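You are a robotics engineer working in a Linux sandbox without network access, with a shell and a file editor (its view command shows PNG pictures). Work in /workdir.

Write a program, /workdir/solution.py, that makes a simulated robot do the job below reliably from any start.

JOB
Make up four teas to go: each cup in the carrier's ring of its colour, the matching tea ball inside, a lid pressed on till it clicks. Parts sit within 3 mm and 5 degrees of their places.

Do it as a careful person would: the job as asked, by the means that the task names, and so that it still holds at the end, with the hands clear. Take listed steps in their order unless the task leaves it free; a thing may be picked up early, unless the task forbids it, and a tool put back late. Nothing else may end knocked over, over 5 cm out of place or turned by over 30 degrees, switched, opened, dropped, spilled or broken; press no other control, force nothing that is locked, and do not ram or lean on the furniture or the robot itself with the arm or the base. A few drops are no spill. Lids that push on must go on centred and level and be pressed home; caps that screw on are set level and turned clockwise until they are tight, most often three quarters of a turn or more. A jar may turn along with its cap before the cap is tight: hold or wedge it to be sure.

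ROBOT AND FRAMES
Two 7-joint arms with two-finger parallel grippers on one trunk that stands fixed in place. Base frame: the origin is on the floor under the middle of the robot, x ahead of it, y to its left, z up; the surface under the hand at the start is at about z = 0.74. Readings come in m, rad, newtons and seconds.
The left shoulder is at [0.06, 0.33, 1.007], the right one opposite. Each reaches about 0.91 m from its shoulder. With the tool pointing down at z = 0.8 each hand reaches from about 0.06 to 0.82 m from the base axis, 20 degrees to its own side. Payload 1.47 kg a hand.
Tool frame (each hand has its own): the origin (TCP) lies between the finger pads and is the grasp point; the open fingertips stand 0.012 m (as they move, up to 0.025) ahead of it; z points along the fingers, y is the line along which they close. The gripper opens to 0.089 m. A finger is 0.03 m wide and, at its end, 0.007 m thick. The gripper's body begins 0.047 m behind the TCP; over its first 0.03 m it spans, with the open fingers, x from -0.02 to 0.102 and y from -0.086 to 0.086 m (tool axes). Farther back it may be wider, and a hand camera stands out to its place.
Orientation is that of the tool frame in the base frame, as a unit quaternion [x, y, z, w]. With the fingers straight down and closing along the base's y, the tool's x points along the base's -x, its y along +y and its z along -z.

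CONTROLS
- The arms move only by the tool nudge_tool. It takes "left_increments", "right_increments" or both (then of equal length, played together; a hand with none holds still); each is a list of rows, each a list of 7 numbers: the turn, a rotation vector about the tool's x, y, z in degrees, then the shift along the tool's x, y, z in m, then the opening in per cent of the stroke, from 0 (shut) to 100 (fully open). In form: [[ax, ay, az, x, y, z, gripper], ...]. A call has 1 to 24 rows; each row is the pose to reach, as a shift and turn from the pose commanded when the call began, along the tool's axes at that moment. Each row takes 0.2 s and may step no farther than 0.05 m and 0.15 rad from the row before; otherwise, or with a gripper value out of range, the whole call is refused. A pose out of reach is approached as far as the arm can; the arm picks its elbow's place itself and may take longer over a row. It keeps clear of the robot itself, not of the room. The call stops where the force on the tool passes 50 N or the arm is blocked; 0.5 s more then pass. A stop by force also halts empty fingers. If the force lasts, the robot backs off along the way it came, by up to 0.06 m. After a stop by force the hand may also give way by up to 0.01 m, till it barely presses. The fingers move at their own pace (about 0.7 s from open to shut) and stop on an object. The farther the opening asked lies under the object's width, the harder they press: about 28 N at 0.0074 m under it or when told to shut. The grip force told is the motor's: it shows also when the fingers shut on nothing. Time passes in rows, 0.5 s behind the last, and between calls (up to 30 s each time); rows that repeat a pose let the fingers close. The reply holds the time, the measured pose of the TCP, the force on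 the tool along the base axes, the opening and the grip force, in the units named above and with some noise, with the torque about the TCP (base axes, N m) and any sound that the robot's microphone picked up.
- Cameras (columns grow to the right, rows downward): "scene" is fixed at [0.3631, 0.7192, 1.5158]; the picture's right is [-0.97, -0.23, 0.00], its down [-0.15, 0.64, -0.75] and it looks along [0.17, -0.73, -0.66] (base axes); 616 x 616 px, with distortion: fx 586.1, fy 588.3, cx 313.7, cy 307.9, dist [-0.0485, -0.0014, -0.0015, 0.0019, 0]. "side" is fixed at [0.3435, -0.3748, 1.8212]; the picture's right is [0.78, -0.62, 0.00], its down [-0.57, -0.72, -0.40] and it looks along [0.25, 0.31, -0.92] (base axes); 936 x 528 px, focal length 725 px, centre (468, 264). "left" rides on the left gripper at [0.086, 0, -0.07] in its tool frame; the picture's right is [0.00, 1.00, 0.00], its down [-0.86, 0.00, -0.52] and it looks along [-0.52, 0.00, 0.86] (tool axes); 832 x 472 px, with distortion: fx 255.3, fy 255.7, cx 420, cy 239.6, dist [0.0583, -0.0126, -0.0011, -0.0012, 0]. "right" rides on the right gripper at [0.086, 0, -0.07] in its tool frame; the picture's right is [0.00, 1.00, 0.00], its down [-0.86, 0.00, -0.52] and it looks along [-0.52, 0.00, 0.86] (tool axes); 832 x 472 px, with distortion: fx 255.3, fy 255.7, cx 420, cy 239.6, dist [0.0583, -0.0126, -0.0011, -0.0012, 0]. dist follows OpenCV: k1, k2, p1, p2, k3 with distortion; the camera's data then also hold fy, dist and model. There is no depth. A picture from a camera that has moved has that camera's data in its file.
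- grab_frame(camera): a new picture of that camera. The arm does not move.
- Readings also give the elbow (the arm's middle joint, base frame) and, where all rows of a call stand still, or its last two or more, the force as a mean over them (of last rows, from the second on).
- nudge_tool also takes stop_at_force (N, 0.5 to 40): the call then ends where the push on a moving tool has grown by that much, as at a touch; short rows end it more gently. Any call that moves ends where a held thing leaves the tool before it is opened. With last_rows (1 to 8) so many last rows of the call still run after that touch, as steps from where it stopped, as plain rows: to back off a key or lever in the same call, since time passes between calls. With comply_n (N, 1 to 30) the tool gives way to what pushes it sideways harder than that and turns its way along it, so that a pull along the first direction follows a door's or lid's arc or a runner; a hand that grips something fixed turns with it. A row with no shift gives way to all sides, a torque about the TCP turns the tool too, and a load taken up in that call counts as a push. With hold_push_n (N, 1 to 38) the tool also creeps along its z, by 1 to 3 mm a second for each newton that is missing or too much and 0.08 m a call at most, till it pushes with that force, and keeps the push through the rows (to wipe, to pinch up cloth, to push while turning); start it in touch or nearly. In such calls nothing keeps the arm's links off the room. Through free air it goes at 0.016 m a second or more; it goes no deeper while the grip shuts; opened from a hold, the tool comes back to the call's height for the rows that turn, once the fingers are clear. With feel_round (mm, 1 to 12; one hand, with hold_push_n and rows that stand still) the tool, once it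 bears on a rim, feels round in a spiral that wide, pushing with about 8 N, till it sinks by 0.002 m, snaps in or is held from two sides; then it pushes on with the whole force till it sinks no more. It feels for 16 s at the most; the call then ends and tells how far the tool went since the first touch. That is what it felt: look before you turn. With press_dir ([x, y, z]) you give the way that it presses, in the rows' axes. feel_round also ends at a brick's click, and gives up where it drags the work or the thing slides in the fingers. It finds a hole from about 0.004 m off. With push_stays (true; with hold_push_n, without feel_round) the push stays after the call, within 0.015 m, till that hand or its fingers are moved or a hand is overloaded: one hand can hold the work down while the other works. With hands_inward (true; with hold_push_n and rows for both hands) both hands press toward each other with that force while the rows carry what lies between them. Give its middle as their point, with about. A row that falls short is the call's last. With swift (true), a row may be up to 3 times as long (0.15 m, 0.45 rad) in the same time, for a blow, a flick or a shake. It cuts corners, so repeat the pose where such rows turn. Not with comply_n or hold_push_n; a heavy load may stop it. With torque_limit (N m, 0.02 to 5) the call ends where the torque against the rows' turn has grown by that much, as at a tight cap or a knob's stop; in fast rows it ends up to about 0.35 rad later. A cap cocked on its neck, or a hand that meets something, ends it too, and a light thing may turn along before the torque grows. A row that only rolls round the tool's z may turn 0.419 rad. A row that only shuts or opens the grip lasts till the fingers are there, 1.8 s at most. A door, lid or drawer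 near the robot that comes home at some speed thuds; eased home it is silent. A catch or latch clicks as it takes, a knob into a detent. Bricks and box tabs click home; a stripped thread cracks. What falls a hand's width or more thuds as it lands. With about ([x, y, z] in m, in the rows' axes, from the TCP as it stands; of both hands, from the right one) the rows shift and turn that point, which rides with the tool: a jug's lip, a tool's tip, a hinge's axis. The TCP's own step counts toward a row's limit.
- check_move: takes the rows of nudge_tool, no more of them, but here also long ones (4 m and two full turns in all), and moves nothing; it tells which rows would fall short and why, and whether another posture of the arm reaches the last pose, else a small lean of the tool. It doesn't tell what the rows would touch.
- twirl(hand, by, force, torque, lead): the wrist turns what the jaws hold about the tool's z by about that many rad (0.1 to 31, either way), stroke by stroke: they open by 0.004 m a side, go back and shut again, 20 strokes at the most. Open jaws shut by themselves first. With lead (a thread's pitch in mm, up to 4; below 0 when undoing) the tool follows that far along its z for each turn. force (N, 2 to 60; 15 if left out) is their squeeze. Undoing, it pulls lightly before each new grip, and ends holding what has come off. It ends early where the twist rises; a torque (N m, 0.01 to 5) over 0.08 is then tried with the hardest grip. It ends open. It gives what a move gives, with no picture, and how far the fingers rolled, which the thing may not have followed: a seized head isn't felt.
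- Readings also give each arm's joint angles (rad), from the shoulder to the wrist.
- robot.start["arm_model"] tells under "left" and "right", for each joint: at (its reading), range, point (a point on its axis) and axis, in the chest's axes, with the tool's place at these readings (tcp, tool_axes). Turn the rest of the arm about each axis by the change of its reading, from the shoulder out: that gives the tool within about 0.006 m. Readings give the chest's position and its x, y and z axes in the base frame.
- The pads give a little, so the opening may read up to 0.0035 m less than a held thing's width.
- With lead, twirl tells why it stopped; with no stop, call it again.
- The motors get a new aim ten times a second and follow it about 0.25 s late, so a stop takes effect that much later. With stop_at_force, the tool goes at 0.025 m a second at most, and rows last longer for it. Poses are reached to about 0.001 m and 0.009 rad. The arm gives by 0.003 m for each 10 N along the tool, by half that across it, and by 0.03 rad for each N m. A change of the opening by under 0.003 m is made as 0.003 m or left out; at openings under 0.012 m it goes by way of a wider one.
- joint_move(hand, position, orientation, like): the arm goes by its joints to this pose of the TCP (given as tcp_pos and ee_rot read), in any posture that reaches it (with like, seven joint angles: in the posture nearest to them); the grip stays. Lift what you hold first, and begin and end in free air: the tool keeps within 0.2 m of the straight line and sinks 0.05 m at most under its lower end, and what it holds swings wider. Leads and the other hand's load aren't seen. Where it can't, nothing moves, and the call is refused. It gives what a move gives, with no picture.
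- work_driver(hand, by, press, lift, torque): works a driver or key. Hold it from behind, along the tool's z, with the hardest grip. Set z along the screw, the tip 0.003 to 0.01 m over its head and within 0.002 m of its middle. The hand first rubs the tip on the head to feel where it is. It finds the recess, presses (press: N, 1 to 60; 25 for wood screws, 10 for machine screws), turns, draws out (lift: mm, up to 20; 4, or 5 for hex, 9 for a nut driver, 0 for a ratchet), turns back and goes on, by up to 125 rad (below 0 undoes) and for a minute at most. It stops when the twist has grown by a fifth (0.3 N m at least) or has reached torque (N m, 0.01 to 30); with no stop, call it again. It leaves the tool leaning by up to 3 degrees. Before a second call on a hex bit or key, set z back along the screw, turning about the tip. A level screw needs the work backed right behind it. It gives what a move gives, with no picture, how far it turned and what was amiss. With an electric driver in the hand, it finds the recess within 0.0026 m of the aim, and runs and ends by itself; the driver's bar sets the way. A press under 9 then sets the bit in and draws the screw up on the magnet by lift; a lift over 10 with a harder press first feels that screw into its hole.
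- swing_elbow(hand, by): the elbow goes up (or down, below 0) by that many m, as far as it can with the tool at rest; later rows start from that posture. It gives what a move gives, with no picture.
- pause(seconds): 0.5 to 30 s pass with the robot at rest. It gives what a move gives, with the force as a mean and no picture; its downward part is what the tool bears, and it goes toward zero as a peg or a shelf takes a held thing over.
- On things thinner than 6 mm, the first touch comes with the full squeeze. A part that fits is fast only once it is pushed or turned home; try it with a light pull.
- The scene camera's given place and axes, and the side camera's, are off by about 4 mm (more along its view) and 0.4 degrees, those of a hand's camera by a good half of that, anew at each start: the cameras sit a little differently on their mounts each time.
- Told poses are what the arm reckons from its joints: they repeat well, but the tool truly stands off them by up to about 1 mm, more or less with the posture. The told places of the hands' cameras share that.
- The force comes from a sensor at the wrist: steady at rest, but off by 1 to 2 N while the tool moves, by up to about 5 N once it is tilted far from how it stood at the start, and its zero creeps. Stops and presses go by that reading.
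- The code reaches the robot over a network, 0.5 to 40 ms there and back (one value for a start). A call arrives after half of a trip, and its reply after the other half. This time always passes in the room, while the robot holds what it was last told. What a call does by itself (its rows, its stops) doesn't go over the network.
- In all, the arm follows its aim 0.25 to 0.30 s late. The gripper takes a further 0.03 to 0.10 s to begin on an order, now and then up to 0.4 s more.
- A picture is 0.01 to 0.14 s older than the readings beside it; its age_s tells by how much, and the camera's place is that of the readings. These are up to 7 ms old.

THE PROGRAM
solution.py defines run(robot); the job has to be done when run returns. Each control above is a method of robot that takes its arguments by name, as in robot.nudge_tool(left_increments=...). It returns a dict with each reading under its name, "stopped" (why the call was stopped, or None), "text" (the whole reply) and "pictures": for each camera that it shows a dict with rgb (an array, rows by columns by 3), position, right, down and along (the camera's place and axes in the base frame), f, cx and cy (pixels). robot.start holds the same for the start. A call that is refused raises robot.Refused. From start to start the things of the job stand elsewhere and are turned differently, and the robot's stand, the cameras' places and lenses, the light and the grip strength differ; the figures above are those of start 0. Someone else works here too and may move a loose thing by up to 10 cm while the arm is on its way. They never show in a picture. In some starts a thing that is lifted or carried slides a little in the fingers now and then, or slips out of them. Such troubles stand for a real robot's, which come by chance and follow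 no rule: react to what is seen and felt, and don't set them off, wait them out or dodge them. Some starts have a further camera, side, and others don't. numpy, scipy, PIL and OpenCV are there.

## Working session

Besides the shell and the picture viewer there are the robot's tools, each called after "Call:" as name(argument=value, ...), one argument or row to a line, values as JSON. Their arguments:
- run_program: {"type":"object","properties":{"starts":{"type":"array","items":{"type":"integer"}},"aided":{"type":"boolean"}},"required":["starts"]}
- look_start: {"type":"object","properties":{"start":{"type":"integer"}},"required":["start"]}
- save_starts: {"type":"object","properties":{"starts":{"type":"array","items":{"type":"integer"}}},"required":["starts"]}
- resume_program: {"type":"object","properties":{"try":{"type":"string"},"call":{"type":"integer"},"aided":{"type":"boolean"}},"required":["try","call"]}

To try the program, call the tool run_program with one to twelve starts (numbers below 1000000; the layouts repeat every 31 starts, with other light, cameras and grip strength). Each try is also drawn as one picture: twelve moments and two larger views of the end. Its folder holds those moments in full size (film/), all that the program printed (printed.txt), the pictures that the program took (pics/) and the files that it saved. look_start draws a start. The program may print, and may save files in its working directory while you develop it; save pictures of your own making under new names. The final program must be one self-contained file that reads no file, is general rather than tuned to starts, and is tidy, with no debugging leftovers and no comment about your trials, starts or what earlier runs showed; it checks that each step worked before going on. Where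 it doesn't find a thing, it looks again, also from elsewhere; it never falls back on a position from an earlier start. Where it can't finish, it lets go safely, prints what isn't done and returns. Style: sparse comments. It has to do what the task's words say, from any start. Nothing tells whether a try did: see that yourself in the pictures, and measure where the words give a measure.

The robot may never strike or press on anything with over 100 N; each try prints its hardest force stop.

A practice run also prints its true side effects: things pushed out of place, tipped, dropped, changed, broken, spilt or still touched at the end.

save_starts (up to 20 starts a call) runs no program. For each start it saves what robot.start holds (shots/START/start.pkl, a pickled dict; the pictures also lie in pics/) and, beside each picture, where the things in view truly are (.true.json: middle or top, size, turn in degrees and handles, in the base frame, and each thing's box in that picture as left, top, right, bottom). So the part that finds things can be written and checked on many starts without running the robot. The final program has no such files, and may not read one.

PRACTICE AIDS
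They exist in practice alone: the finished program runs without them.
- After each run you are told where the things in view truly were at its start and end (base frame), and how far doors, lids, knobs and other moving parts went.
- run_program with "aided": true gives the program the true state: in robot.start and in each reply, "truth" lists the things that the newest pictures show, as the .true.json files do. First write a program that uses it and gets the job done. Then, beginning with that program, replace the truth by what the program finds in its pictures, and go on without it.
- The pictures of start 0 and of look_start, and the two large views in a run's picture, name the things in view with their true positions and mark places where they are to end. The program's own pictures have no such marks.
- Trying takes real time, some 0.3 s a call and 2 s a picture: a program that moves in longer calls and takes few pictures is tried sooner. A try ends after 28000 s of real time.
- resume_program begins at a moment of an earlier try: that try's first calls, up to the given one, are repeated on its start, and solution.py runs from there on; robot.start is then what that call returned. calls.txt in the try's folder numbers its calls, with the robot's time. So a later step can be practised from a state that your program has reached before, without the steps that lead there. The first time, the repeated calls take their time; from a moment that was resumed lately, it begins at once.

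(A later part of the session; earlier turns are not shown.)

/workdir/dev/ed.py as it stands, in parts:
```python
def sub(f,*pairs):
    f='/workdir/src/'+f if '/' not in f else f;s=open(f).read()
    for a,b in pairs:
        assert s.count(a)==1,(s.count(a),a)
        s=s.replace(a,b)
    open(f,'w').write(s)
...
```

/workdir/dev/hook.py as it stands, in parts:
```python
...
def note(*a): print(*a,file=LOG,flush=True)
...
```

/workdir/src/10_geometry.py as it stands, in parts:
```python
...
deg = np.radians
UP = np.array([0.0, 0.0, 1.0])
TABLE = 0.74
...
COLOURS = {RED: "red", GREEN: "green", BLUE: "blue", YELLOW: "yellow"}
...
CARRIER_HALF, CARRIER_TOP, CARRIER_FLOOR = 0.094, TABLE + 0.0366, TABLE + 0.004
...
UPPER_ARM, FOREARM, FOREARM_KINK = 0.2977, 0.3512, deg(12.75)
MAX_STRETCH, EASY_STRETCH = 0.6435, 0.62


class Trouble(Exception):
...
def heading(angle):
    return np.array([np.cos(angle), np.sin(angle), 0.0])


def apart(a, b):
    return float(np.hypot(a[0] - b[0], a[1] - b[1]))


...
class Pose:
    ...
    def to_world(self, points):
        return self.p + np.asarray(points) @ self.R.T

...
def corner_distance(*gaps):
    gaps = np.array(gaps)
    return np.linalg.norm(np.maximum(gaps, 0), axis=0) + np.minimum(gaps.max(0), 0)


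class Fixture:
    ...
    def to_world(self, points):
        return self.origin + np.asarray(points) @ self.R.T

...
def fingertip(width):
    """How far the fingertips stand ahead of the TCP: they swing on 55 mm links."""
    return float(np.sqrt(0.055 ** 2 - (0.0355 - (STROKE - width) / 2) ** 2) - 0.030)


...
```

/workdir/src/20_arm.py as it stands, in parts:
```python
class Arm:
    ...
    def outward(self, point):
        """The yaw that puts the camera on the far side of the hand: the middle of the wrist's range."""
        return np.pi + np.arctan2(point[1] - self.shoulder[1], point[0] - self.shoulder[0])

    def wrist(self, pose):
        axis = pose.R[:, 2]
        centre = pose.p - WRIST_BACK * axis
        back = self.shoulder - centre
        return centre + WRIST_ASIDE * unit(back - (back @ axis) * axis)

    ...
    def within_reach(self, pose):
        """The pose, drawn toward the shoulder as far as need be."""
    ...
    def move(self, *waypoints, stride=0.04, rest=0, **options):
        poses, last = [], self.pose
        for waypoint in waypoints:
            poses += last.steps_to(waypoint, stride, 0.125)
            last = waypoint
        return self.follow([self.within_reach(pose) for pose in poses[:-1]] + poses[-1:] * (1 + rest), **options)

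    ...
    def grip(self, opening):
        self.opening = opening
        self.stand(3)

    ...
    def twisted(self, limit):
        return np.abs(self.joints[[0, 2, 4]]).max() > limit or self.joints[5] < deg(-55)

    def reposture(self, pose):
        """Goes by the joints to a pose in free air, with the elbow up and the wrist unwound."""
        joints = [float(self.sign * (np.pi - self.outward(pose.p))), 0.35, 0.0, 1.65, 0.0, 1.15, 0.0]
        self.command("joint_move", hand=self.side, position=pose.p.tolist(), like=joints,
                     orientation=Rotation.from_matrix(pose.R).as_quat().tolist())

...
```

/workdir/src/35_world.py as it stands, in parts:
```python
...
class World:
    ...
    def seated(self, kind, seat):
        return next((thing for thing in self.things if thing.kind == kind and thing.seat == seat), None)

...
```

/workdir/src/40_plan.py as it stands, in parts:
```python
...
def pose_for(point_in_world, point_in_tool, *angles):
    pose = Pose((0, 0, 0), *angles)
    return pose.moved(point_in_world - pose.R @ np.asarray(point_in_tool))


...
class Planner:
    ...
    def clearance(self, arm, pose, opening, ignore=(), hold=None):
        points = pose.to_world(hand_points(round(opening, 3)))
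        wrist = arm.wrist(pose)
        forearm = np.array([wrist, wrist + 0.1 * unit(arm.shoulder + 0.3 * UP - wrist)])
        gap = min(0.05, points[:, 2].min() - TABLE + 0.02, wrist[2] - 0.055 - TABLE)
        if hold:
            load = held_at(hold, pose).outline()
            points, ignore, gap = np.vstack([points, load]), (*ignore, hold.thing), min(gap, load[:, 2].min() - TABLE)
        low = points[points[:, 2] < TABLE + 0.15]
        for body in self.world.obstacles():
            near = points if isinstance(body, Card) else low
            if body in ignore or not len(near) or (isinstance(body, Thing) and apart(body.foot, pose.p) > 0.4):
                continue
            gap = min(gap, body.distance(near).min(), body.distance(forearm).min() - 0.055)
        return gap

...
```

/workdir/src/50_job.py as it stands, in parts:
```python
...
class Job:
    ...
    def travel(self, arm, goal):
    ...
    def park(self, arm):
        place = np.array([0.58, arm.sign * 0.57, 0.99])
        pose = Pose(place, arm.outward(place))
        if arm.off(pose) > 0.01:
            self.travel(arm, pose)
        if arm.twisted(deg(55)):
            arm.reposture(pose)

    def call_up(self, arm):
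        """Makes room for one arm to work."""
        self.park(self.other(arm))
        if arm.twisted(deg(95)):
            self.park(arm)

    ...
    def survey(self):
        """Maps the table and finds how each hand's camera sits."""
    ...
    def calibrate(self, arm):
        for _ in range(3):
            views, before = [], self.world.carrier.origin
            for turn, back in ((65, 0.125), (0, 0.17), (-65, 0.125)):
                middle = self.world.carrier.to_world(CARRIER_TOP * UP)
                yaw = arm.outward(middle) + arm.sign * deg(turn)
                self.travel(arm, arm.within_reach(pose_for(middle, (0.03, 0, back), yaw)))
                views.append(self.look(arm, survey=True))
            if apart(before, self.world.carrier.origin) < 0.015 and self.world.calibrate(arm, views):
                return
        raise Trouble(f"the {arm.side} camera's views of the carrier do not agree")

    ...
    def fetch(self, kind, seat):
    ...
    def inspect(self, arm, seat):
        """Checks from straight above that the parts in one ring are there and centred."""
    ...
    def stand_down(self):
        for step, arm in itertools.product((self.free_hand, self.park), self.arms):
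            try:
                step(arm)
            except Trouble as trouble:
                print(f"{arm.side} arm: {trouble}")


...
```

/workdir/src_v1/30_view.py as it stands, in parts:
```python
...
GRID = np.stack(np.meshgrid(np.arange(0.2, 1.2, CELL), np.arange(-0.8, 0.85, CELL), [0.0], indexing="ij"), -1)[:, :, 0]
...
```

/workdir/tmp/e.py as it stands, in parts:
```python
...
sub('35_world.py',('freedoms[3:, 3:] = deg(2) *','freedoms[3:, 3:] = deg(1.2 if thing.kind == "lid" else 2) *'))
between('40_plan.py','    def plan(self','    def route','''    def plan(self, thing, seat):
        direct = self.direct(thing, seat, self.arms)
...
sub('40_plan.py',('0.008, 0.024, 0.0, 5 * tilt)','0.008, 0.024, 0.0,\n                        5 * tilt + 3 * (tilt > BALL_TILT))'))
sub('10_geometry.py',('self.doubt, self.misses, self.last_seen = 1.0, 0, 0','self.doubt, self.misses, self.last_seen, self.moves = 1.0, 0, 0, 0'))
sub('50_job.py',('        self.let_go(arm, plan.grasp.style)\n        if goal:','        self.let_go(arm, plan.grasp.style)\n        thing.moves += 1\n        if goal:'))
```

```bash
cd /workdir && cat src/35_world.py
```

```text
STEEPEST = deg(64)
SLIDE = np.eye(6)[:2] * 0.01
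SLIDE_AND_TURN = np.eye(6)[[0, 1, 5]] * [[0.01], [0.01], [0.2]]
ANY_WAY = np.diag([0.01] * 3 + [0.03] * 3)
RESTING_LEANS = {"cup": (0, 30, 60, 83, 180), "ball": (0, 43, 102), "lid": (0, 18, 35)}


def disc(outer, inner=0.0):
    reach = int(outer / CELL) + 1
    radius = CELL * np.hypot(*np.mgrid[-reach:reach + 1, -reach:reach + 1])
    kernel = ((radius <= outer) & (radius >= inner)).astype(np.float32)
    return kernel / kernel.sum()


def peak_of(scores):
    index = np.unravel_index(scores.argmax(), scores.shape)
    return scores[index], GRID[index][0], GRID[index][1]


class World:
    """What is known of the things on the table."""

    def __init__(self):
        self.things, self.carrier, self.card, self.views = [], None, None, 0
        self.bare, self.card_edge, self.looks = np.zeros((3, *GRID.shape[:2]), np.float32)

    def obstacles(self):
        return self.things + [fixture for fixture in (self.carrier, self.card) if fixture]

    def seated(self, kind, seat):
        return next((thing for thing in self.things if thing.kind == kind and thing.seat == seat), None)

    def riders(self, thing):
        """The parts that move when this one is slid."""
        return [other for other in self.things if other is thing or (thing.seat and other.seat == thing.seat and thing.kind != "ball")]

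    def loose(self, kind, seat):
        return [thing for thing in self.things if thing.kind == kind and thing.colour in (seat, WHITE) and not thing.seat]

    def count(self, kind):
        colours = [thing.colour for thing in self.things if thing.kind == kind]
        return len(colours if kind == "lid" else set(colours))

    def unexplored(self, point):
        """How much of the table round a point no camera has seen."""
        near = np.linalg.norm(GRID[..., :2] - point[:2], axis=-1) < 0.16
        return (near & (self.looks < 1)).sum() + 0.3 * (near & (self.looks < 2)).sum()

    def place_of(self, thing, seat, spot=None):
        """Where the foot of a part is to go: into its seat, or else to the spot."""
        if not seat:
            return spot
        cup = thing.kind != "cup" and self.seated("cup", seat)
        return (cup.foot if cup else self.carrier.ring(seat, CARRIER_FLOOR)) + SEAT_HEIGHT[thing.kind] * UP

    def free_spots(self, thing, room=0.06):
        spots = GRID[::10, ::10][self.bare[::10, ::10] > 0.9] + TABLE * UP
        spots = spots[(spots[:, 0] > 0.4) & (np.abs(spots[:, 1]) < 0.5)]
        gaps = [body.distance(spots + 0.01 * UP) for body in self.obstacles() if body is not thing]
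        return spots[np.min(gaps, axis=0) > room]

    @contextmanager
    def supposing(self, gone=None, added=()):
        real, self.things = self.things, [thing for thing in self.things if thing is not gone] + list(added)
        try:
            yield
        finally:
            self.things = real

    def blockers(self, view, *but):
        return view.robot + view.outlines([body for owner in self.obstacles() if owner not in but
                                           for body in owner.bodies()])

    def map_table(self, view):
        """Notes where the table is bare and where the card's front edge stands on it."""
        labels = view.plan_view(TABLE)
        wood, white = (labels == WOOD).astype(np.float32), (labels == WHITE).astype(np.float32)
        self.bare = np.maximum(self.bare, cv2.filter2D(wood, -1, disc(0.045)))
        self.looks += (labels != DARK) & (np.linalg.norm(GRID[..., :2] - view.origin[:2], axis=-1) < 1.3 * (view.origin[2] - TABLE))
        ahead, behind = np.roll(wood, 2, 0), np.roll(white, -2, 0)
        self.card_edge += ahead * behind - 0.3 * ahead * np.roll(wood, -2, 0) - 0.3 * np.roll(white, 2, 0) * behind

    def find_card(self):
        open_behind = np.roll(self.bare, -round(0.075 / CELL), 0) > 0.9
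        evidence, best = np.clip(self.card_edge, -0.6, 1) - open_behind, (0.45,)
        reach = int(CARD_HALF / CELL)
        for yaw in deg(np.arange(-30, 30.1, 1.5)):
            line = np.zeros((2 * reach + 1,) * 2, np.float32)
            end = np.round(reach * np.array([np.cos(yaw), -np.sin(yaw)])).astype(int)
            cv2.line(line, (reach - end).tolist(), (reach + end).tolist(), 1.0)
            best = max(best, (*peak_of(cv2.filter2D(evidence, -1, line / line.sum())), yaw))
        self.card = Card(*best[1:]) if len(best) > 1 else None
        if self.card:
            self.things = [thing for thing in self.things if self.card.distance(thing.middle[None])[0] > 0.005]

    def find_carrier(self, view):
        """Searches the whole picture for the square of four rings."""
        labels = view.plan_view(CARRIER_TOP)
        rings = {colour: cv2.filter2D((labels == colour).astype(np.float32), -1, disc(RING_OUTER, RING_INNER))
                 for colour in COLOURS}
        layouts = [self.carrier.corners] if self.carrier else [
            dict(zip(COLOURS, corners)) for corners in itertools.permutations(itertools.product((1, -1), repeat=2))]
        best, guess = 0.9 if self.carrier else 2.2, None
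        for corners, turn in itertools.product(layouts, deg(np.arange(-45, 45, 6))):
            model = Carrier(0, 0, turn + (self.carrier.yaw if self.carrier else 0), corners)
            score, x, y = peak_of(sum(np.roll(rings[colour], -np.round(model.ring(colour)[:2] / CELL).astype(int), (0, 1))
                                      for colour in COLOURS))
            if score > best:
                best, guess = score, Carrier(x, y, model.yaw, corners)
        return guess

    def track_carrier(self, view):
        load = [thing for thing in self.things if thing.seat]
        blockers = self.blockers(view, self.carrier, *load)

        def fitted(carrier, jump):
            cargo = view.outlines([body._replace(points=jump.apply(body.points))
                                   for thing in load if thing.kind != "ball" for body in thing.bodies()])
            return view.fit(carrier.rings(), carrier.to_world(CARRIER_TOP * UP), SLIDE_AND_TURN,
                            blockers + cargo, (14, 8, 4, 2))

        def accept(*motions):
            for motion, body in itertools.product(motions, (self.carrier, *load)):
                body.shift(motion)
            view.found.add(self.carrier)

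        if self.carrier:
            if view.steepness(self.carrier.to_world(CARRIER_TOP * UP)) > STEEPEST - deg(10):
                return
            fit = fitted(self.carrier, Motion(self.carrier.origin, np.zeros(6)))
            if fit.match > 0.55 and fit.doubt < 0.0004:
                accept(fit.motion)
            if fit.match > 0.55 or fit.seen < 0.5:
                return
        guess = self.find_carrier(view)
        if guess:
            old = self.carrier or guess
            jump = Motion(old.origin, np.r_[guess.origin - old.origin, 0, 0, guess.yaw - old.yaw])
            fit = fitted(guess, jump)
            if fit.match > 0.6 and fit.doubt < 0.0006:
                self.carrier = old
                accept(jump, fit.motion)

    def calibrate(self, arm, views):
        """Finds how the hand's camera sits on its mount from views of the rings at several yaws."""
        rows, wanted = [np.eye(9)[:6] / np.repeat([0.004, 0.005], 3)[:, None]], [np.zeros(6)]
        pivot = self.carrier.to_world(CARRIER_TOP * UP)
        for view in views:
            view.mounted(np.zeros(6))
            view.slack = 0.0
            fit = view.fit(self.carrier.rings(), pivot, ANY_WAY, self.blockers(view, self.carrier), (14, 8, 4, 2, 2))
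            if fit.match > 0.7 and fit.doubt < 0.0006:
                lever = np.cross(view.tool.T, pivot - view.origin).T
                block = np.block([[-view.tool, -lever], [np.zeros((3, 3)), -view.tool]])
                weights = 1 / np.repeat([0.0004, 0.003], 3)
                rows.append(weights[:, None] * np.hstack([block, np.eye(6)[:, [0, 1, 5]]]))
                wanted.append(weights * fit.motion.twist)
        solution, misfit = np.linalg.lstsq(np.vstack(rows), np.concatenate(wanted), rcond=None)[:2]
        if len(rows) < 4 or misfit.sum() > 60:
            return False
        arm.mount = solution[:6]
        return True

    def opening_of(self, view, ball):
        """For a ball within a cup: that cup, and the outline of the mouth through which it is seen."""
        for cup in self.things:
            if cup.kind == "cup" and cup.upright and apart(cup.foot, ball.foot) < 0.02 and ball.foot[2] < cup.at(0.04)[2]:
                mouth = view.outlines([Body(cup, WHITE, circle(cup.at(HEIGHT["cup"]), cup.axis, 0.028, 32))])
                return cup, mouth[0] if mouth else None
        return None, None

    def locate(self, view, thing, *but, reaches=(9, 5, 2), freedoms=None):
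        """Fits a resting part to the picture; also tells how much of it shows in its own colour."""
        cup, mouth = self.opening_of(view, thing) if thing.kind == "ball" else (None, None)
        if cup and not mouth:
            return Fit(Motion(thing.foot, np.zeros(6)), 0.0, 0.0, 1.0), 0.5
        blockers = self.blockers(view, thing, *but, *((cup, self.carrier) if cup else ()))
        if freedoms is None:
            freedoms = SLIDE if thing.upright else SLIDE_AND_TURN
        bodies = thing.bodies()
        fit = view.fit(bodies[1:] if thing.kind == "cup" and thing.seat else bodies, thing.middle, freedoms,
                       blockers, reaches, mouth)
        bodies = [body._replace(points=fit.motion.apply(body.points)) for body in bodies]
        counts = [view.showing(body, blockers + view.outlines([other for other in bodies if other is not body]), mouth)
                  for body in bodies]
        own = sum(count[body.label] for count, body in zip(counts, bodies))
        return fit, (own + 3) / (sum(counts)[:DARK].sum() + 6)

    def track(self, view, thing):
        """Follows a part; returns False if it ought to show in this picture and does not."""
        steepness = view.steepness(thing.middle)
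        if steepness > (deg(20) if thing.seat else STEEPEST):
            return True
        fit, filled = self.locate(view, thing)
        if fit.seen < 0.3:
            return True
        if fit.match < 0.5 or filled < 0.6:
            thing.misses += fit.seen > 0.6 and steepness < deg(45)
            if filled < 0.25 or thing.misses > 2:
                self.things.remove(thing)
            return False
        doubt = fit.doubt + view.slack * np.tan(steepness)
        if doubt < max(1.2 * thing.doubt, 0.0008) or np.linalg.norm(fit.motion.twist[:2]) > 0.002 + 3 * doubt:
            for body in self.riders(thing) if thing.kind == "lid" else [thing]:
                body.shift(fit.motion)
            thing.doubt = doubt
            view.found.add(thing)
        thing.misses, thing.last_seen = 0, self.views
        return True

    def guesses(self, view, label, pixel):
        """The parts that a patch of colour could belong to."""
        def standing(kind, colour, height):
            return Thing(kind, colour, view.on_plane(pixel, TABLE + height) - height * UP)

        if label != WHITE:
            return [standing("ball", label, 0.011)]
        cup = standing("cup", WHITE, 0.07)
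        wall, rim = cup.bodies()
        counts = view.showing(wall, view.robot + view.outlines([rim]))
        cup.colour = max(COLOURS, key=lambda colour: counts[colour])
        return [standing("lid", WHITE, 0.011)] + ([cup] if counts[cup.colour] > max(5, 0.4 * counts.sum()) else [])

    def discover(self, view, strays):
        """Looks for parts in what the known things leave unexplained; `strays` were not where they had been."""
        for label in (WHITE, *COLOURS):
            blockers = self.blockers(view, *strays)
            for pixel, radius in view.patches(label, view.covered([b for b in blockers if b.body.label != WOOD])):
                point = view.on_plane(pixel, TABLE + 0.01)
                size = radius * np.linalg.norm(point - view.origin) / view.focal[0]
                if view.steepness(point) > STEEPEST or not (0.012 if label == WHITE else 0.005) < size < 0.08:
                    continue
                best, found = 0.7, None
                for guess in self.guesses(view, label, pixel):
                    fit, filled = self.locate(view, guess, *strays, reaches=(12, 8, 4, 2))
                    if fit.seen > 0.55 and filled > 0.75 and fit.match > best:
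                        guess.shift(fit.motion)
                        best, found = fit.match, guess
                if found:
                    self.admit(view, found, strays)

    def admit(self, view, found, strays):
        if any(body.distance(found.middle[None])[0] < 0.6 * RADIUS[found.kind]
               for body in self.obstacles() if body not in strays):
            return
        same = [thing for thing in strays if (thing.kind, thing.colour) == (found.kind, found.colour)
                and apart(thing.foot, found.foot) < 0.15]
        if same:
            thing = min(same, key=lambda thing: apart(thing.foot, found.foot))
            strays.remove(thing)
            thing.foot, thing.axis, thing.seat, thing.doubt = found.foot, found.axis, None, 1.0
            found = thing
        if found not in self.things:
            self.things.append(found)
        self.track(view, found)

    def agreement(self, guess, views, scales):
        """Fits a part that may lie any way to the pictures, ever less freely; tells how well it then agrees."""
        tip = 0.03 if guess.kind == "ball" else 0.15
        freedoms = np.diag([0.01, 0.01, 0.006, tip, tip, 0.2])
        for scale in scales:
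            score, weight = 0.0, 0.0
            for view in views:
                fit, filled = self.locate(view, guess, freedoms=scale * freedoms,
                                          reaches=(14, 8, 4, 2) if scale == 1 else (4, 2))
                guess.shift(fit.motion)
                score, weight = score + fit.seen * fit.match * filled, weight + fit.seen
        return score / max(weight, 0.4 * len(views))

    def postures(self, view, thing):
        """The ways in which a fallen part could lie, on the table or on the carrier, the likeliest first."""
        known = [outline for outline in self.blockers(view, self.carrier)
                 if thing.kind == "cup" or getattr(outline.body.owner, "kind", None) != "cup"]
        axes = [np.cos(deg(lean)) * UP + np.sin(deg(lean)) * heading(azimuth) for lean in RESTING_LEANS[thing.kind]
                for azimuth in deg(np.arange(0, 360, 30) if lean % 180 else [0])]
        scored = []
        for label in {body.label for body in thing.bodies()}:
            for pixel, radius in view.patches(label, view.covered(known)):
                point = view.on_plane(pixel, TABLE + 0.02)
                size = radius * np.linalg.norm(point - view.origin) / view.focal[0]
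                if view.steepness(point) > deg(55) or not 0.45 < size / RADIUS[thing.kind] < 1.9:
                    continue
                for axis, support in itertools.product(axes, (TABLE, CARRIER_TOP, CARRIER_FLOOR + HEIGHT["cup"])):
                    guess = Thing(thing.kind, thing.colour, -axis * HEIGHT[thing.kind] / 2, axis)
                    middle = view.on_plane(pixel, support - guess.outline()[:, 2].min())
                    if support == TABLE or self.carrier.distance((middle * [1, 1, 0])[None])[0] < 0.01:
                        guess.foot += middle
                        scored.append((self.agreement(guess, [view], [1]), guess))
        return [guess for score, guess in sorted(scored, key=lambda pair: -pair[0]) if score > 0.5]

    def reinstate(self, thing, guesses, views):
        """Takes a fallen part back among the known things if one of the guesses holds in all the pictures."""
        scores = [self.agreement(guess, views, (1, 0.3, 0.05)) for guess in guesses]
        best = guesses[np.argmax(scores)]
        if max(scores) < 0.55:
            return False
        thing.foot, thing.axis, thing.seat, thing.doubt, thing.upset = best.foot, best.axis, None, 1.0, False
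        if best.upright:
            thing.foot, thing.axis = best.middle - UP * HEIGHT[thing.kind] / 2, UP
            if thing.kind != "lid" and np.linalg.norm(thing.foot - self.place_of(thing, thing.colour)) < 0.014:
                thing.seat, thing.foot[2] = thing.colour, self.place_of(thing, thing.colour)[2]
            elif thing.foot[2] < TABLE + 0.006:
                thing.foot[2] = TABLE
        self.things.append(thing)
        return True

    def gauge(self, view):
        """Measures how the held part sits in the fingers, which squeeze a cup or lid oval."""
        arm = view.arm
        thing, now, closing = arm.held.thing, arm.carried(), arm.R[:, 1]
        thing.foot, thing.axis = now.foot, now.axis
        if arm.held.grasp.style == "across":
            return
        squash = max(0.0, 1 - (arm.width + 0.0011) / SOFT_WIDTH.get(thing.kind, 0.001))
        bodies = [body._replace(points=body.points - squash * np.outer((body.points - thing.foot) @ closing, closing))
                  for body in thing.bodies()]
        freedoms = np.zeros((5, 6))
        freedoms[:3, :3] = [[0.0015], [0.0005], [0.0015]] * arm.R.T
        freedoms[3:, 3:] = deg(1.2 if thing.kind == "lid" else 2) * circle(np.zeros(3), thing.axis, 1.0, 4)[:2]
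        fit = view.fit(bodies, thing.at(0.85 * HEIGHT[thing.kind]), freedoms, self.blockers(view, thing, self.carrier),
                       (10, 6, 3, 2))
        if fit.match > 0.5:
            thing.shift(fit.motion)
            arm.held = hold_of(thing, arm.pose, arm.held.grasp)
            view.found.add(thing)

    def observe(self, view):
        self.views += 1
        held = view.arm.held and view.arm.held.thing
        if held:
            self.gauge(view)
        self.track_carrier(view)
        shut = [thing.seat for thing in self.things if thing.kind == "lid" and thing.seat]
        open_ = [thing for thing in self.things if thing is not held and (thing.kind == "lid" or thing.seat not in shut)]
        strays = [thing for thing in open_ if not self.track(view, thing)]
        self.discover(view, strays)
```

```bash
cd /workdir; ls dev runs | head -120; cat dev/hook.py dev/drop.py dev/ed.py
```

```text
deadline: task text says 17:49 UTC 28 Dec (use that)
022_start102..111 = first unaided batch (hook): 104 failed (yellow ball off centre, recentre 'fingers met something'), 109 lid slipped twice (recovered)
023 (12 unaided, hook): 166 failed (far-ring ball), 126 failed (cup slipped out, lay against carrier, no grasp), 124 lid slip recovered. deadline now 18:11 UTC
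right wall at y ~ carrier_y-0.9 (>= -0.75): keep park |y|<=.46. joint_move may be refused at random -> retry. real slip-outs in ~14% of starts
dev:
aided_job.py
base0.py
base1.py
calls.py
cam0.py
data.py
drop.py
ed.py
flips.py
fuzz.py
hook.py
layouts.pkl
recs.py
rep.py
rep.sh
replay.py
sheet.py
show.py
stats.py
survey_eval.py
x_lid.py

runs:
002_start0
003_start0
004_start0
005_start0
006_start0
007_start16
007_start3
007_start6
008_start6
009_start6
010_start6
011_start34
012_start32
012_start33
012_start35
012_start36
012_start37
012_start38
012_start39
012_start40
013_start32
014_start32
015_start32
016_start32
017_start31
017_start41
017_start42
017_start43
017_start44
017_start45
018_start46
018_start47
018_start48
018_start49
018_start50
019_start63
019_start64
019_start65
019_start66
019_start73
019_start77
019_start78
019_start79
019_start80
019_start81
020_start93
020_start94
020_start97
020_start98
021_start100
021_start101
021_start93
021_start94
021_start96
021_start99
022_start102
022_start103
022_start104
022_start105
022_start106
022_start107
022_start108
022_start109
022_start110
022_start111
023_start112
023_start124
023_start125
023_start126
023_start127
023_start128
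023_start129
023_start130
023_start131
023_start132
023_start135
023_start166


# ---------------------------------------------------------------- dev hook
import pickle, time, sys, traceback
_NAME={v:k for k,v in COLOURS.items()}
class Recorder:
    def __init__(s,robot):
        s.robot=robot;s.start=robot.start;s.Refused=robot.Refused;s.f=open('rec.pkl','wb');s.n=0;s.truth=robot.start.get('truth');s.time=0
        s.dump('start',{},robot.start)
    def dump(s,name,kw,r):
        if isinstance(r,dict):
            r=dict(r);r['pictures']={k:{a:b for a,b in v.items() if a!='rgb'} for k,v in (r.get('pictures') or {}).items()}
        pickle.dump((name,kw,r),s.f);s.f.flush()
    def __getattr__(s,name):
        def call(**kw):
            try: r=getattr(s.robot,name)(**kw)
            except s.Refused as e: s.dump(name,kw,str(e));raise
            s.n+=1;s.dump(name,kw,r);s.truth=r.get('truth');s.time=r.get('time',s.time);return r
        return call
def note(*a): print(*a,file=LOG,flush=True)
def mm(v): return ' '.join(f'{x*1000:.1f}' for x in np.atleast_1d(v))
def true_of(T,thing):
    best=None
    for t in T or []:
        n=t['name'].split()
        if n[-1]==thing.kind and _NAME.get(n[0],WHITE)==thing.colour:
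            d=np.linalg.norm(np.array(t['centre'])-thing.middle)
            if best is None or d<best[0]:best=(d,t)
def instrument(robot):
    def wrap(cls,name,before=None,after=None):
        f=getattr(cls,name);f=getattr(f,'orig',f)
        def g(self,*a,**k):
            if before:before(self,*a,**k)
            r=f(self,*a,**k)
            if after:after(self,r,*a,**k)
            return r
        g.orig=f;setattr(cls,name,g)
    def looked(job,v,arm,survey=False):
        W=job.world;T=robot.truth;tag=sys._getframe(2).f_code.co_name
        if tag in('overlook','still_at'):tag=sys._getframe(3).f_code.co_name
        if tag=='g':tag=sys._getframe(4).f_code.co_name
        s=f'    #{robot.n} {tag} {arm.side[0]} n={"".join(str(sum(t.kind==k for t in W.things)) for k in KINDS)}'
        off=np.zeros(3)
        car=[t for t in T or [] if 'carrier' in t['name']]
        if W.carrier in v.found:
            s+=' car'
            if car: off=(W.carrier.origin-car[0]['centre'])*[1,1,0];s+=f'({mm(off[:2])})'
        if arm.held:
            t=arm.held.thing;s+=f' held{"" if t in v.found else "(NOT GAUGED)"} foot[{mm(arm.held.foot)}] lev{np.degrees(arm.held.lean).round(1)}';q=true_of(T,t)
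            if q: s+=f' err[{mm(t.middle-q["centre"]-off)}] tilt {np.degrees(np.arccos(min(1,t.axis[2]))):.1f}/{q["tilt"]}'
        for t in W.things:
            q=true_of(T,t)
            if t in v.found and q and not(arm.held and t is arm.held.thing):
                e=t.middle-q['centre']
                if np.linalg.norm(e)>(0.012 if survey else 0.005): s+=f' !{t} err[{mm(e)}]'
                elif t.seat and apart(t.foot,v.origin)<0.03: s+=f' {t.kind} off[{mm((t.foot-W.carrier.ring(t.seat))[:2])}] err[{mm((e-off)[:2])}]'
            elif t in v.found and t.seat and apart(t.foot,v.origin)<0.03: s+=f' {t.kind} off[{mm((t.foot-W.carrier.ring(t.seat))[:2])}]'
            elif t in v.found and T is not None and not q and not(arm.held and t is arm.held.thing): s+=f' ?{t} {t.foot[:2].round(3)}'
        note(s)
    wrap(Job,'look',after=looked)
    wrap(Job,'fetch',before=lambda j,k,s:note(f'FETCH {k} {COLOURS[s]} call {robot.n} t={robot.time:.0f}'))
    wrap(Job,'recentre',before=lambda j,k,s:note(f'RECENTRE {k} {COLOURS[s]} call {robot.n}'))
    def troubled(e,*a): Exception.__init__(e,*a);note('TROUBLE',*a,'call',robot.n)
    Trouble.__init__=troubled
    def pose_s(t): return f'{t} mid {t.middle.round(3)} lean {np.degrees(np.arccos(np.clip(t.axis[2],-1,1))):.0f} az {np.degrees(np.arctan2(t.axis[1],t.axis[0])):.0f} seat {t.seat}'
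    def reinstated(w,r,t,g,v):
        q=true_of(robot.truth,t);note(f'  EXAMINED #{robot.n}',r,pose_s(t),'true',q and (q['centre'],q['tilt']))
    wrap(World,'reinstate',after=reinstated)
    wrap(World,'postures',after=lambda w,r,v,t:note(f'    #{robot.n} postures',len(r),r and pose_s(r[0])))
    wrap(Job,'approach',before=lambda j,p,t:note(f'  plan {t} {t.foot[:2].round(3)} {p.arm.side} {p.grasp.style} tilt {np.degrees(p.pick.tilt):.0f}>{np.degrees(p.grasp.tilt):.0f} cost {p.cost:.2f} spot {p.spot}'),after=lambda j,r,p,t:r or note('  MOVED/UNSEEN'))
    wrap(Job,'press',after=lambda j,r,a,p:note('    pressed',r,a.heard,a.force,mm(a.carried().foot-p)))
    wrap(Job,'set_down',after=lambda j,r,a,s,p:r is not None or note('    SETDOWN FAILED',a.p,a.force,a.stopped))
    wrap(Job,'survey',after=lambda j,r:note('SURVEY',[(str(t),t.foot[:2].round(2).tolist()) for t in j.world.things],j.world.card and j.world.card.origin.round(3)))
    wrap(World,'calibrate',after=lambda w,r,a,v:note('  calib',r,mm(a.mount[:3]),np.degrees(a.mount[3:]).round(2)))
    wrap(Arm,'reposture',before=lambda a,p:note('  reposture',a.side,a.joints))
_run=run
def run(robot):
    global LOG
    LOG=open('log.txt','w');rec=Recorder(robot);instrument(rec);t0=time.time()
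    try: _run(rec)
    except Exception: note('CRASH',traceback.format_exc());raise
    note('END calls',rec.n,'robot s',round(rec.time),'real s',round(time.time()-t0),'cpu',round(time.process_time()))


# ---------------------------------------------------------------- dev: let parts fall on purpose
DROP_KINDS=("cup","ball","lid");DROP_P=0.5
_rng=None;_dropped=set();_follow=Arm.follow
def follow(arm,poses,**o):
    global _rng
    poses=list(poses)
    if _rng is None:_rng=np.random.default_rng(int(abs(arm.robot.start['left_tcp_pos'][0]*1e4+arm.robot.start['right_tcp_pos'][1]*1e6)))
    t=arm.held and arm.held.thing
    if t and sys._getframe(2).f_code.co_name=='travel' and t.kind in DROP_KINDS:
        key=(t.kind,t.colour if t.kind!='lid' else sum(x.kind=='lid' and bool(x.seat) for x in JOB.world.things))
        if key not in _dropped:
            _dropped.add(key)
            if _rng.random()<DROP_P:
                k=int(_rng.integers(1,max(2,min(20,len(poses)-2))));poses=(poses+poses[-1:]*3)[:k+3];pc=100*arm.opening/STROKE;wide=100*min(STROKE,arm.width+0.02)/STROKE
                rows=[[*np.degrees(turn_of(arm.R.T@p.R)).tolist(),*((p.p-arm.p)@arm.R).tolist(),pc if i<k else wide] for i,p in enumerate(poses)]
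                arm.read(arm.robot.nudge_tool(**{f"{arm.side}_increments":rows}));arm.stand(3);at=held_at(arm.held,poses[k]).foot
                arm.robot.pause(seconds=1.5)
                T=arm.robot.grab_frame(camera='scene').get('truth') or [];T=T+(arm.robot.grab_frame(camera=arm.side).get('truth') or [])
                q=true_of(T,t.placed(at*[1,1,0]+TABLE*UP))
                note(f'DROPPED {t} from {at.round(3)} (carrier gap {JOB.world.carrier.distance((at*[1,1,0]+0.75*UP)[None])[0]:.3f}) ->',q and (q['centre'],q['tilt'],q['foot_top_z']))
                return "the held thing left the tool"
    return _follow(arm,poses,**o)
Arm.follow=follow
_init=Job.__init__
def init(j,r):
    global JOB;JOB=j;_init(j,r)
Job.__init__=init
def sub(f,*pairs):
    f='/workdir/src/'+f if '/' not in f else f;s=open(f).read()
    for a,b in pairs:
        assert s.count(a)==1,(s.count(a),a)
        s=s.replace(a,b)
    open(f,'w').write(s)
def between(f,a,b,new):
    f='/workdir/src/'+f if '/' not in f else f;s=open(f).read();i=s.index(a);j=s.index(b,i+1) if b else len(s)
    open(f,'w').write(s[:i]+new+s[j:])
```

```bash
cd /workdir && grep -n -A28 "FETCH ball yellow" runs/023_start166/log.txt | head -70; cat dev/calls.py; ls runs/023_start166
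```

```text
45:FETCH ball yellow call 117 t=184
46-  plan yellow ball [ 0.499 -0.063] right knob tilt 12>12 cost 4.86 spot None
47-    #120 approach r n=444
48-    #122 approach r n=444
49-    #126 bring_over r n=444 car held foot[-9.4 0.0 48.7] lev[12.  0.]
50-    #135 inspect r n=444 car cup off[0.7 1.0] ball off[-1.9 -0.7]
51-RECENTRE ball yellow call 135
52-    #137 inspect r n=444 car cup off[0.7 1.0] ball off[-1.9 -0.8]
53-  plan yellow ball [0.751 0.002] right knob tilt 13>13 cost 5.21 spot None
54-TROUBLE the fingers met something on their way to the yellow ball call 139
55-RECENTRE ball yellow call 141
56-    #143 inspect r n=444 car cup off[0.0 0.9] ball off[-3.1 -1.0]
57-  plan yellow ball [0.75  0.002] right knob tilt 12>12 cost 5.14 spot None
58-TROUBLE the fingers met something on their way to the yellow ball call 145
59-RECENTRE ball yellow call 147
60-    #149 inspect r n=444 car cup off[0.1 0.8] ball off[-3.0 -1.1]
61-  plan yellow ball [0.75  0.002] right knob tilt 12>12 cost 5.12 spot None
62-TROUBLE the fingers met something on their way to the yellow ball call 151
63-FETCH ball green call 153 t=255
64-  plan green ball [0.723 0.302] left knob tilt 0>0 cost 0.35 spot None
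65-    #155 approach l n=444
66-    #157 approach l n=444
67-    #161 bring_over l n=444 car held foot[0.3 0.3 48.9] lev[0. 0.] ball off[0.5 -1.2] cup off[-0.2 -0.9]
68-    #169 inspect l n=444 car ball off[0.9 -0.8] cup off[-0.0 -0.9]
69-FETCH ball blue call 169 t=277
70-  plan blue ball [ 0.42  -0.258] right knob tilt 0>0 cost 0.20 spot None
71-    #172 approach r n=444
72-    #174 approach r n=444
73-    #178 bring_over r n=444 car held foot[0.2 -0.3 48.7] lev[0. 0.] cup off[0.1 0.7] ball off[-3.0 -1.3]
"""python dev/calls.py run from to : readings of recorded calls"""
import sys;sys.path.insert(0,'/workdir/dev')
from replay import *
from scipy.spatial.transform import Rotation
g={'__name__':'x'};load(g);R=Replay(sys.argv[1]);A={s:g['Arm'](R,s) for s in('left','right')}
np.set_printoptions(precision=3,suppress=True,linewidth=200)
for n,(name,kw,r) in enumerate(R.calls[:int(sys.argv[3])+1]):
    if isinstance(r,str): print(n,name,r);continue
    if 'left_tcp_pos' not in r: continue
    side=kw.get('hand') or ('left' if 'left_increments' in kw else 'right');a=A[side];p0,R0=a.p,a.R
    for b in A.values(): b.read(r)
    if n>=int(sys.argv[2]):
        rows=kw.get(side+'_increments');s=''
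        if rows: s=f'rows {len(rows)} g{rows[-1][6]:.0f} miss {1000*(a.p-p0-R0@rows[-1][3:6])}'
        print(n,name[:5],side[0],s,'p',a.p,np.degrees(a.pose.angles).round(),'w %.4f %.0fN'%(a.width,a.squeeze),'str %.3f'%a.stretch(a.pose),'q',a.joints.round(2),a.stopped,{k:v for k,v in kw.items() if 'incr' not in k and k!='press_dir'} or '')
calls.txt
film
film.png
log.txt
pics
printed.txt
rec.pkl
solution.py
```

```bash
cd /workdir && grep -n -A16 "FETCH ball yellow" runs/022_start104/log.txt | head -40;  grep -n -A12 "FETCH ball yellow" runs/023_start135/log.txt | head -40; grep -n -A12 "FETCH ball yellow" runs/023_start130/log.txt | head -40
```

```text
54:FETCH ball yellow call 132 t=207
55-  plan yellow ball [ 0.497 -0.065] right knob tilt 14>14 cost 4.75 spot None
56-    #135 approach r n=444
57-    #138 approach r n=444
58-    #142 bring_over r n=444 car held(NOT GAUGED) foot[-10.3 0.0 47.7] lev[14.  0.]
59-    #151 inspect r n=444 car cup off[0.9 -0.3] ball off[-0.7 -1.8]
60-RECENTRE ball yellow call 151
61-    #153 inspect r n=444 car cup off[0.8 -0.3] ball off[-0.8 -1.8]
62-  plan yellow ball [ 0.751 -0.   ] right knob tilt 14>14 cost 4.91 spot None
63-TROUBLE the fingers met something on their way to the yellow ball call 155
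64-RECENTRE ball yellow call 157
65-    #159 inspect r n=444 car cup off[0.8 -1.1] ball off[-0.7 -2.8]
66-  plan yellow ball [ 0.752 -0.001] right knob tilt 14>14 cost 5.02 spot None
67-TROUBLE the fingers met something on their way to the yellow ball call 161
68-RECENTRE ball yellow call 163
69-    #165 inspect r n=444 car cup off[1.3 -1.0] ball off[-1.2 -3.0]
70-  plan yellow ball [ 0.751 -0.001] right knob tilt 14>14 cost 4.92 spot None
45:FETCH ball yellow call 115 t=177
46-  plan yellow ball [ 0.498 -0.063] right knob tilt 12>12 cost 4.87 spot None
47-    #118 approach r n=444
48-    #120 approach r n=444
49-    #124 bring_over r n=444 car held foot[-8.7 -0.0 48.6] lev[12.  0.]
50-    #133 inspect r n=444 car ball off[0.0 2.4] cup off[-0.0 1.5]
51-FETCH ball green call 133 t=206
52-  plan green ball [0.721 0.302] left knob tilt 0>0 cost 0.35 spot None
53-    #136 approach l n=444
54-    #138 approach l n=444
55-    #142 bring_over l n=444 car held foot[-0.6 0.2 49.1] lev[0. 0.] ball off[-1.1 -0.8]
56-    #151 inspect l n=444 car ball off[0.9 0.0] cup off[0.0 -0.2]
57-FETCH ball blue call 151 t=233
63:FETCH ball yellow call 138 t=216
64-  plan yellow ball [0.567 0.023] left knob tilt 12>12 cost 4.88 spot None
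65-    #140 approach l n=444 car cup off[0.6 -0.1]
66-    #142 approach l n=444 car cup off[0.5 -0.0]
67-    #146 bring_over l n=444 car held foot[-8.7 0.1 47.9] lev[12.  0.]
68-    #155 inspect l n=444 car ball off[0.6 0.4] cup off[0.6 0.5]
69-FETCH ball green call 155 t=241
70-  plan green ball [0.541 0.121] left knob tilt 0>0 cost 0.27 spot None
71-    #157 approach l n=444
72-    #159 approach l n=444
73-    #163 bring_over l n=444 car held foot[0.1 0.4 49.0] lev[0. 0.]
74-    #172 inspect l n=444 car ball off[-0.4 0.6] cup off[-0.4 -0.4]
75-FETCH ball blue call 172 t=263
```

```bash
cd /workdir && python - <<'E'
import sys;sys.path.insert(0,'dev')
from ed import *
sub('10_geometry.py',("MAX_STRETCH, EASY_STRETCH = 0.6435, 0.62\n","MAX_STRETCH, EASY_STRETCH = 0.6435, 0.62\nPARKED = np.array([0.6, 0.46, 1.05])\n"))
sub('50_job.py',("""        place = np.array([0.58, arm.sign * 0.57, 0.99])
""","""        place = PARKED * [1, arm.sign, 1]
"""),("""        if arm.twisted(deg(55)):
            arm.reposture(pose)
""","""        for _ in range(3):
            if arm.twisted(deg(55)):
                with suppress(Trouble):
                    return arm.reposture(pose)
"""))
sub('40_plan.py',("""        gap = min(0.05, points[:, 2].min() - TABLE + 0.02, wrist[2] - 0.055 - TABLE)
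""","""        aside = points - PARKED * [1, -arm.sign, 1]
        gap = min(0.05, points[:, 2].min() - TABLE + 0.02, wrist[2] - 0.055 - TABLE,
                  corner_distance(np.hypot(*aside.T[:2]) - 0.11, -aside[:, 2] - 0.015).min())
"""))
sub('35_world.py',('''        """How much of the table round a point no camera has seen."""
        near = np.linalg.norm(GRID[..., :2] - point[:2], axis=-1) < 0.16
''','''        """How much of the work area round a point no camera has seen."""
        near = np.linalg.norm(GRID[..., :2] - point[:2], axis=-1) < 0.16
        if self.carrier:
            near &= np.linalg.norm(GRID - self.carrier.origin, axis=-1) < 0.55
'''))
E
cat > dev/x_probe.py <<'E'


def _probe(robot):
    job=Job(robot);job.survey();W=job.world
    seat=max(COLOURS,key=lambda c:min(apart(W.carrier.ring(c),a.shoulder) for a in job.arms))
    while not W.seated('cup',seat): job.fetch('cup',seat)
    cup=W.seated('cup',seat);arm=min(job.arms,key=lambda a:apart(a.shoulder,cup.foot));job.call_up(arm)
    job.inspect(arm,seat)
    for tilt,opening in PROBES:
      off=-0.02*deg(tilt)
      for rep in range(2):
        ring=W.carrier.ring(seat,CARRIER_FLOOR);c0=cup.foot.copy();car0=W.carrier.origin.copy()
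        yaw=arm.outward(ring);out=-heading(yaw);side=heading(yaw+np.pi/2)
        tip=(off,0,fingertip(opening))
        def at(h): return pose_for(ring+h*UP,tip,yaw,deg(tilt))
        arm.opening=opening
        job.travel(arm,arm.within_reach(at(0.085)));arm.grip(opening)
        arm.move(arm.within_reach(at(0.05)),stride=0.01,rest=1);f0=arm.force.copy()
        hit=None;fs=[]
        for h in np.arange(0.040,0.012,-0.002):
            arm.move(arm.within_reach(at(h)),rest=2);df=arm.force-f0
            fs.append(f'{h*1000:.0f}:{df@out:.1f},{df[2]:.1f}')
            if np.linalg.norm(df)>2.0: break
        p=arm.pose.to_world(np.array([0,0,fingertip(opening)]));w=arm.width;t=np.degrees(arm.pose.tilt)
        arm.move(arm.within_reach(at(0.09)),stride=0.01,rest=1)
        job.inspect(arm,seat)
        note(f'PROBE tilt {t:.1f} w {w*1000:.1f} off {off*1000:.1f} tipmid h {1000*(p[2]-ring[2]):.1f} tip-cup out {1000*(p-cup.foot)@out:.1f} side {1000*(p-cup.foot)@side:.1f} cup before {1000*(c0-ring)@out:.1f} after {1000*(cup.foot-ring)@out:.1f} carrier {1000*(W.carrier.origin-car0)@out:.1f} |',' '.join(fs))
        off=off+(cup.foot-ring)@out*1.0
    job.stand_down()
_run=_probe
E
cp dev/x_probe.py dev/x_probe1.py; echo "PROBES=[(12,0.008),(12,0.013),(14,0.008),(14,0.013),(17,0.008),(17,0.013)]" >> dev/x_probe1.py
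./build.sh hook x_probe1; cat shots/*/pics/*scene.true.json 2>/dev/null | head -c 600
```

```text
1758 solution.py
{"time_s": 0.0, "things": [{"name": "red cup", "centre": [0.669, -0.268, 0.776], "size": [0.062, 0.062, 0.072], "yaw": -21.0, "tilt": 0, "foot_top_z": [0.74, 0.812], "box": [269, 232, 298, 274]}, {"name": "red tea ball", "centre": [0.44, 0.236, 0.754], "size": [0.026, 0.026, 0.029], "yaw": -98.0, "tilt": 0, "foot_top_z": [0.74, 0.769], "box": [333, 473, 350, 492]}, {"name": "yellow cup", "centre": [0.478, -0.023, 0.776], "size": [0.062, 0.062, 0.072], "yaw": -119.0, "tilt": 0, "foot_top_z": [0.74, 0.812], "box": [333, 320, 369, 369]}, {"name": "yellow tea ball", "centre": [0.81, -0.438, 0.754]
```

Call:
run_program(
  starts=[166,104],
  aided=true,
)

```text
start 166: the program ran to its end; ended at 276 s after 202 calls; force stops 0; side effects: none; picture: runs/024_start166/film.png
truly, at the start (base frame, m): red cup middle [0.582, -0.42, 0.776], turned 41.0 degrees; red tea ball middle [0.617, 0.363, 0.754], turned -37.0 degrees; yellow cup middle [0.744, 0.232, 0.776], turned 81.0 degrees; yellow tea ball middle [0.498, -0.063, 0.754], turned -55.0 degrees; green cup middle [0.656, -0.147, 0.776], turned 120.0 degrees; green tea ball middle [0.721, 0.302, 0.754], turned 42.0 degrees; blue cup middle [0.426, 0.094, 0.776], turned -87.0 degrees; blue tea ball middle [0.42, -0.257, 0.754], turned -23.0 degrees; cup lid middle [0.509, 0.337, 0.751], turned 135.0 degrees; cup lid middle [0.606, -0.274, 0.751], turned 163.0 degrees; cup lid middle [0.744, 0.454, 0.751], turned -5.0 degrees; cup lid middle [0.845, -0.246, 0.751], turned 33.0 degrees; cup carrier middle [0.705, 0.05, 0.758], turned -90.0 degrees
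truly, at the end (base frame, m): red cup middle [0.582, -0.42, 0.776], turned 41.0 degrees; red tea ball middle [0.617, 0.363, 0.754], turned -37.0 degrees; yellow cup middle [0.754, 0.003, 0.78], turned 79.0 degrees; yellow tea ball middle [0.498, -0.063, 0.754], turned -55.0 degrees; green cup middle [0.656, -0.147, 0.776], turned 120.0 degrees; green tea ball middle [0.721, 0.302, 0.754], turned 42.0 degrees; blue cup middle [0.426, 0.094, 0.776], turned -87.0 degrees; blue tea ball middle [0.42, -0.257, 0.754], turned -23.0 degrees; cup lid middle [0.509, 0.337, 0.751], turned 135.0 degrees; cup lid middle [0.606, -0.274, 0.751], turned 163.0 degrees; cup lid middle [0.744, 0.454, 0.751], turned -5.0 degrees; cup lid middle [0.845, -0.246, 0.751], turned 33.0 degrees

start 104: the program ran to its end; ended at 307 s after 216 calls; force stops 0; side effects: none; picture: runs/024_start104/film.png
truly, at the start (base frame, m): red cup middle [0.582, -0.42, 0.776], turned 41.0 degrees; red tea ball middle [0.617, 0.363, 0.754], turned -37.0 degrees; yellow cup middle [0.744, 0.232, 0.776], turned 81.0 degrees; yellow tea ball middle [0.498, -0.063, 0.754], turned -55.0 degrees; green cup middle [0.656, -0.147, 0.776], turned 120.0 degrees; green tea ball middle [0.721, 0.302, 0.754], turned 42.0 degrees; blue cup middle [0.426, 0.094, 0.776], turned -87.0 degrees; blue tea ball middle [0.42, -0.257, 0.754], turned -23.0 degrees; cup lid middle [0.509, 0.337, 0.751], turned 135.0 degrees; cup lid middle [0.606, -0.274, 0.751], turned 163.0 degrees; cup lid middle [0.744, 0.454, 0.751], turned -5.0 degrees; cup lid middle [0.845, -0.246, 0.751], turned 33.0 degrees
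truly, at the end (base frame, m): red cup middle [0.582, -0.42, 0.776], turned 41.0 degrees; red tea ball middle [0.617, 0.363, 0.754], turned -37.0 degrees; yellow cup middle [0.754, 0.001, 0.78], turned 79.0 degrees; yellow tea ball middle [0.498, -0.063, 0.754], turned -55.0 degrees; green cup middle [0.656, -0.147, 0.776], turned 120.0 degrees; green tea ball middle [0.721, 0.302, 0.754], turned 42.0 degrees; blue cup middle [0.426, 0.094, 0.776], turned -87.0 degrees; blue tea ball middle [0.42, -0.257, 0.754], turned -23.0 degrees; cup lid middle [0.509, 0.337, 0.751], turned 135.0 degrees; cup lid middle [0.606, -0.274, 0.751], turned 163.0 degrees; cup lid middle [0.744, 0.454, 0.751], turned -5.0 degrees; cup lid middle [0.845, -0.246, 0.751], turned 33.0 degrees
```

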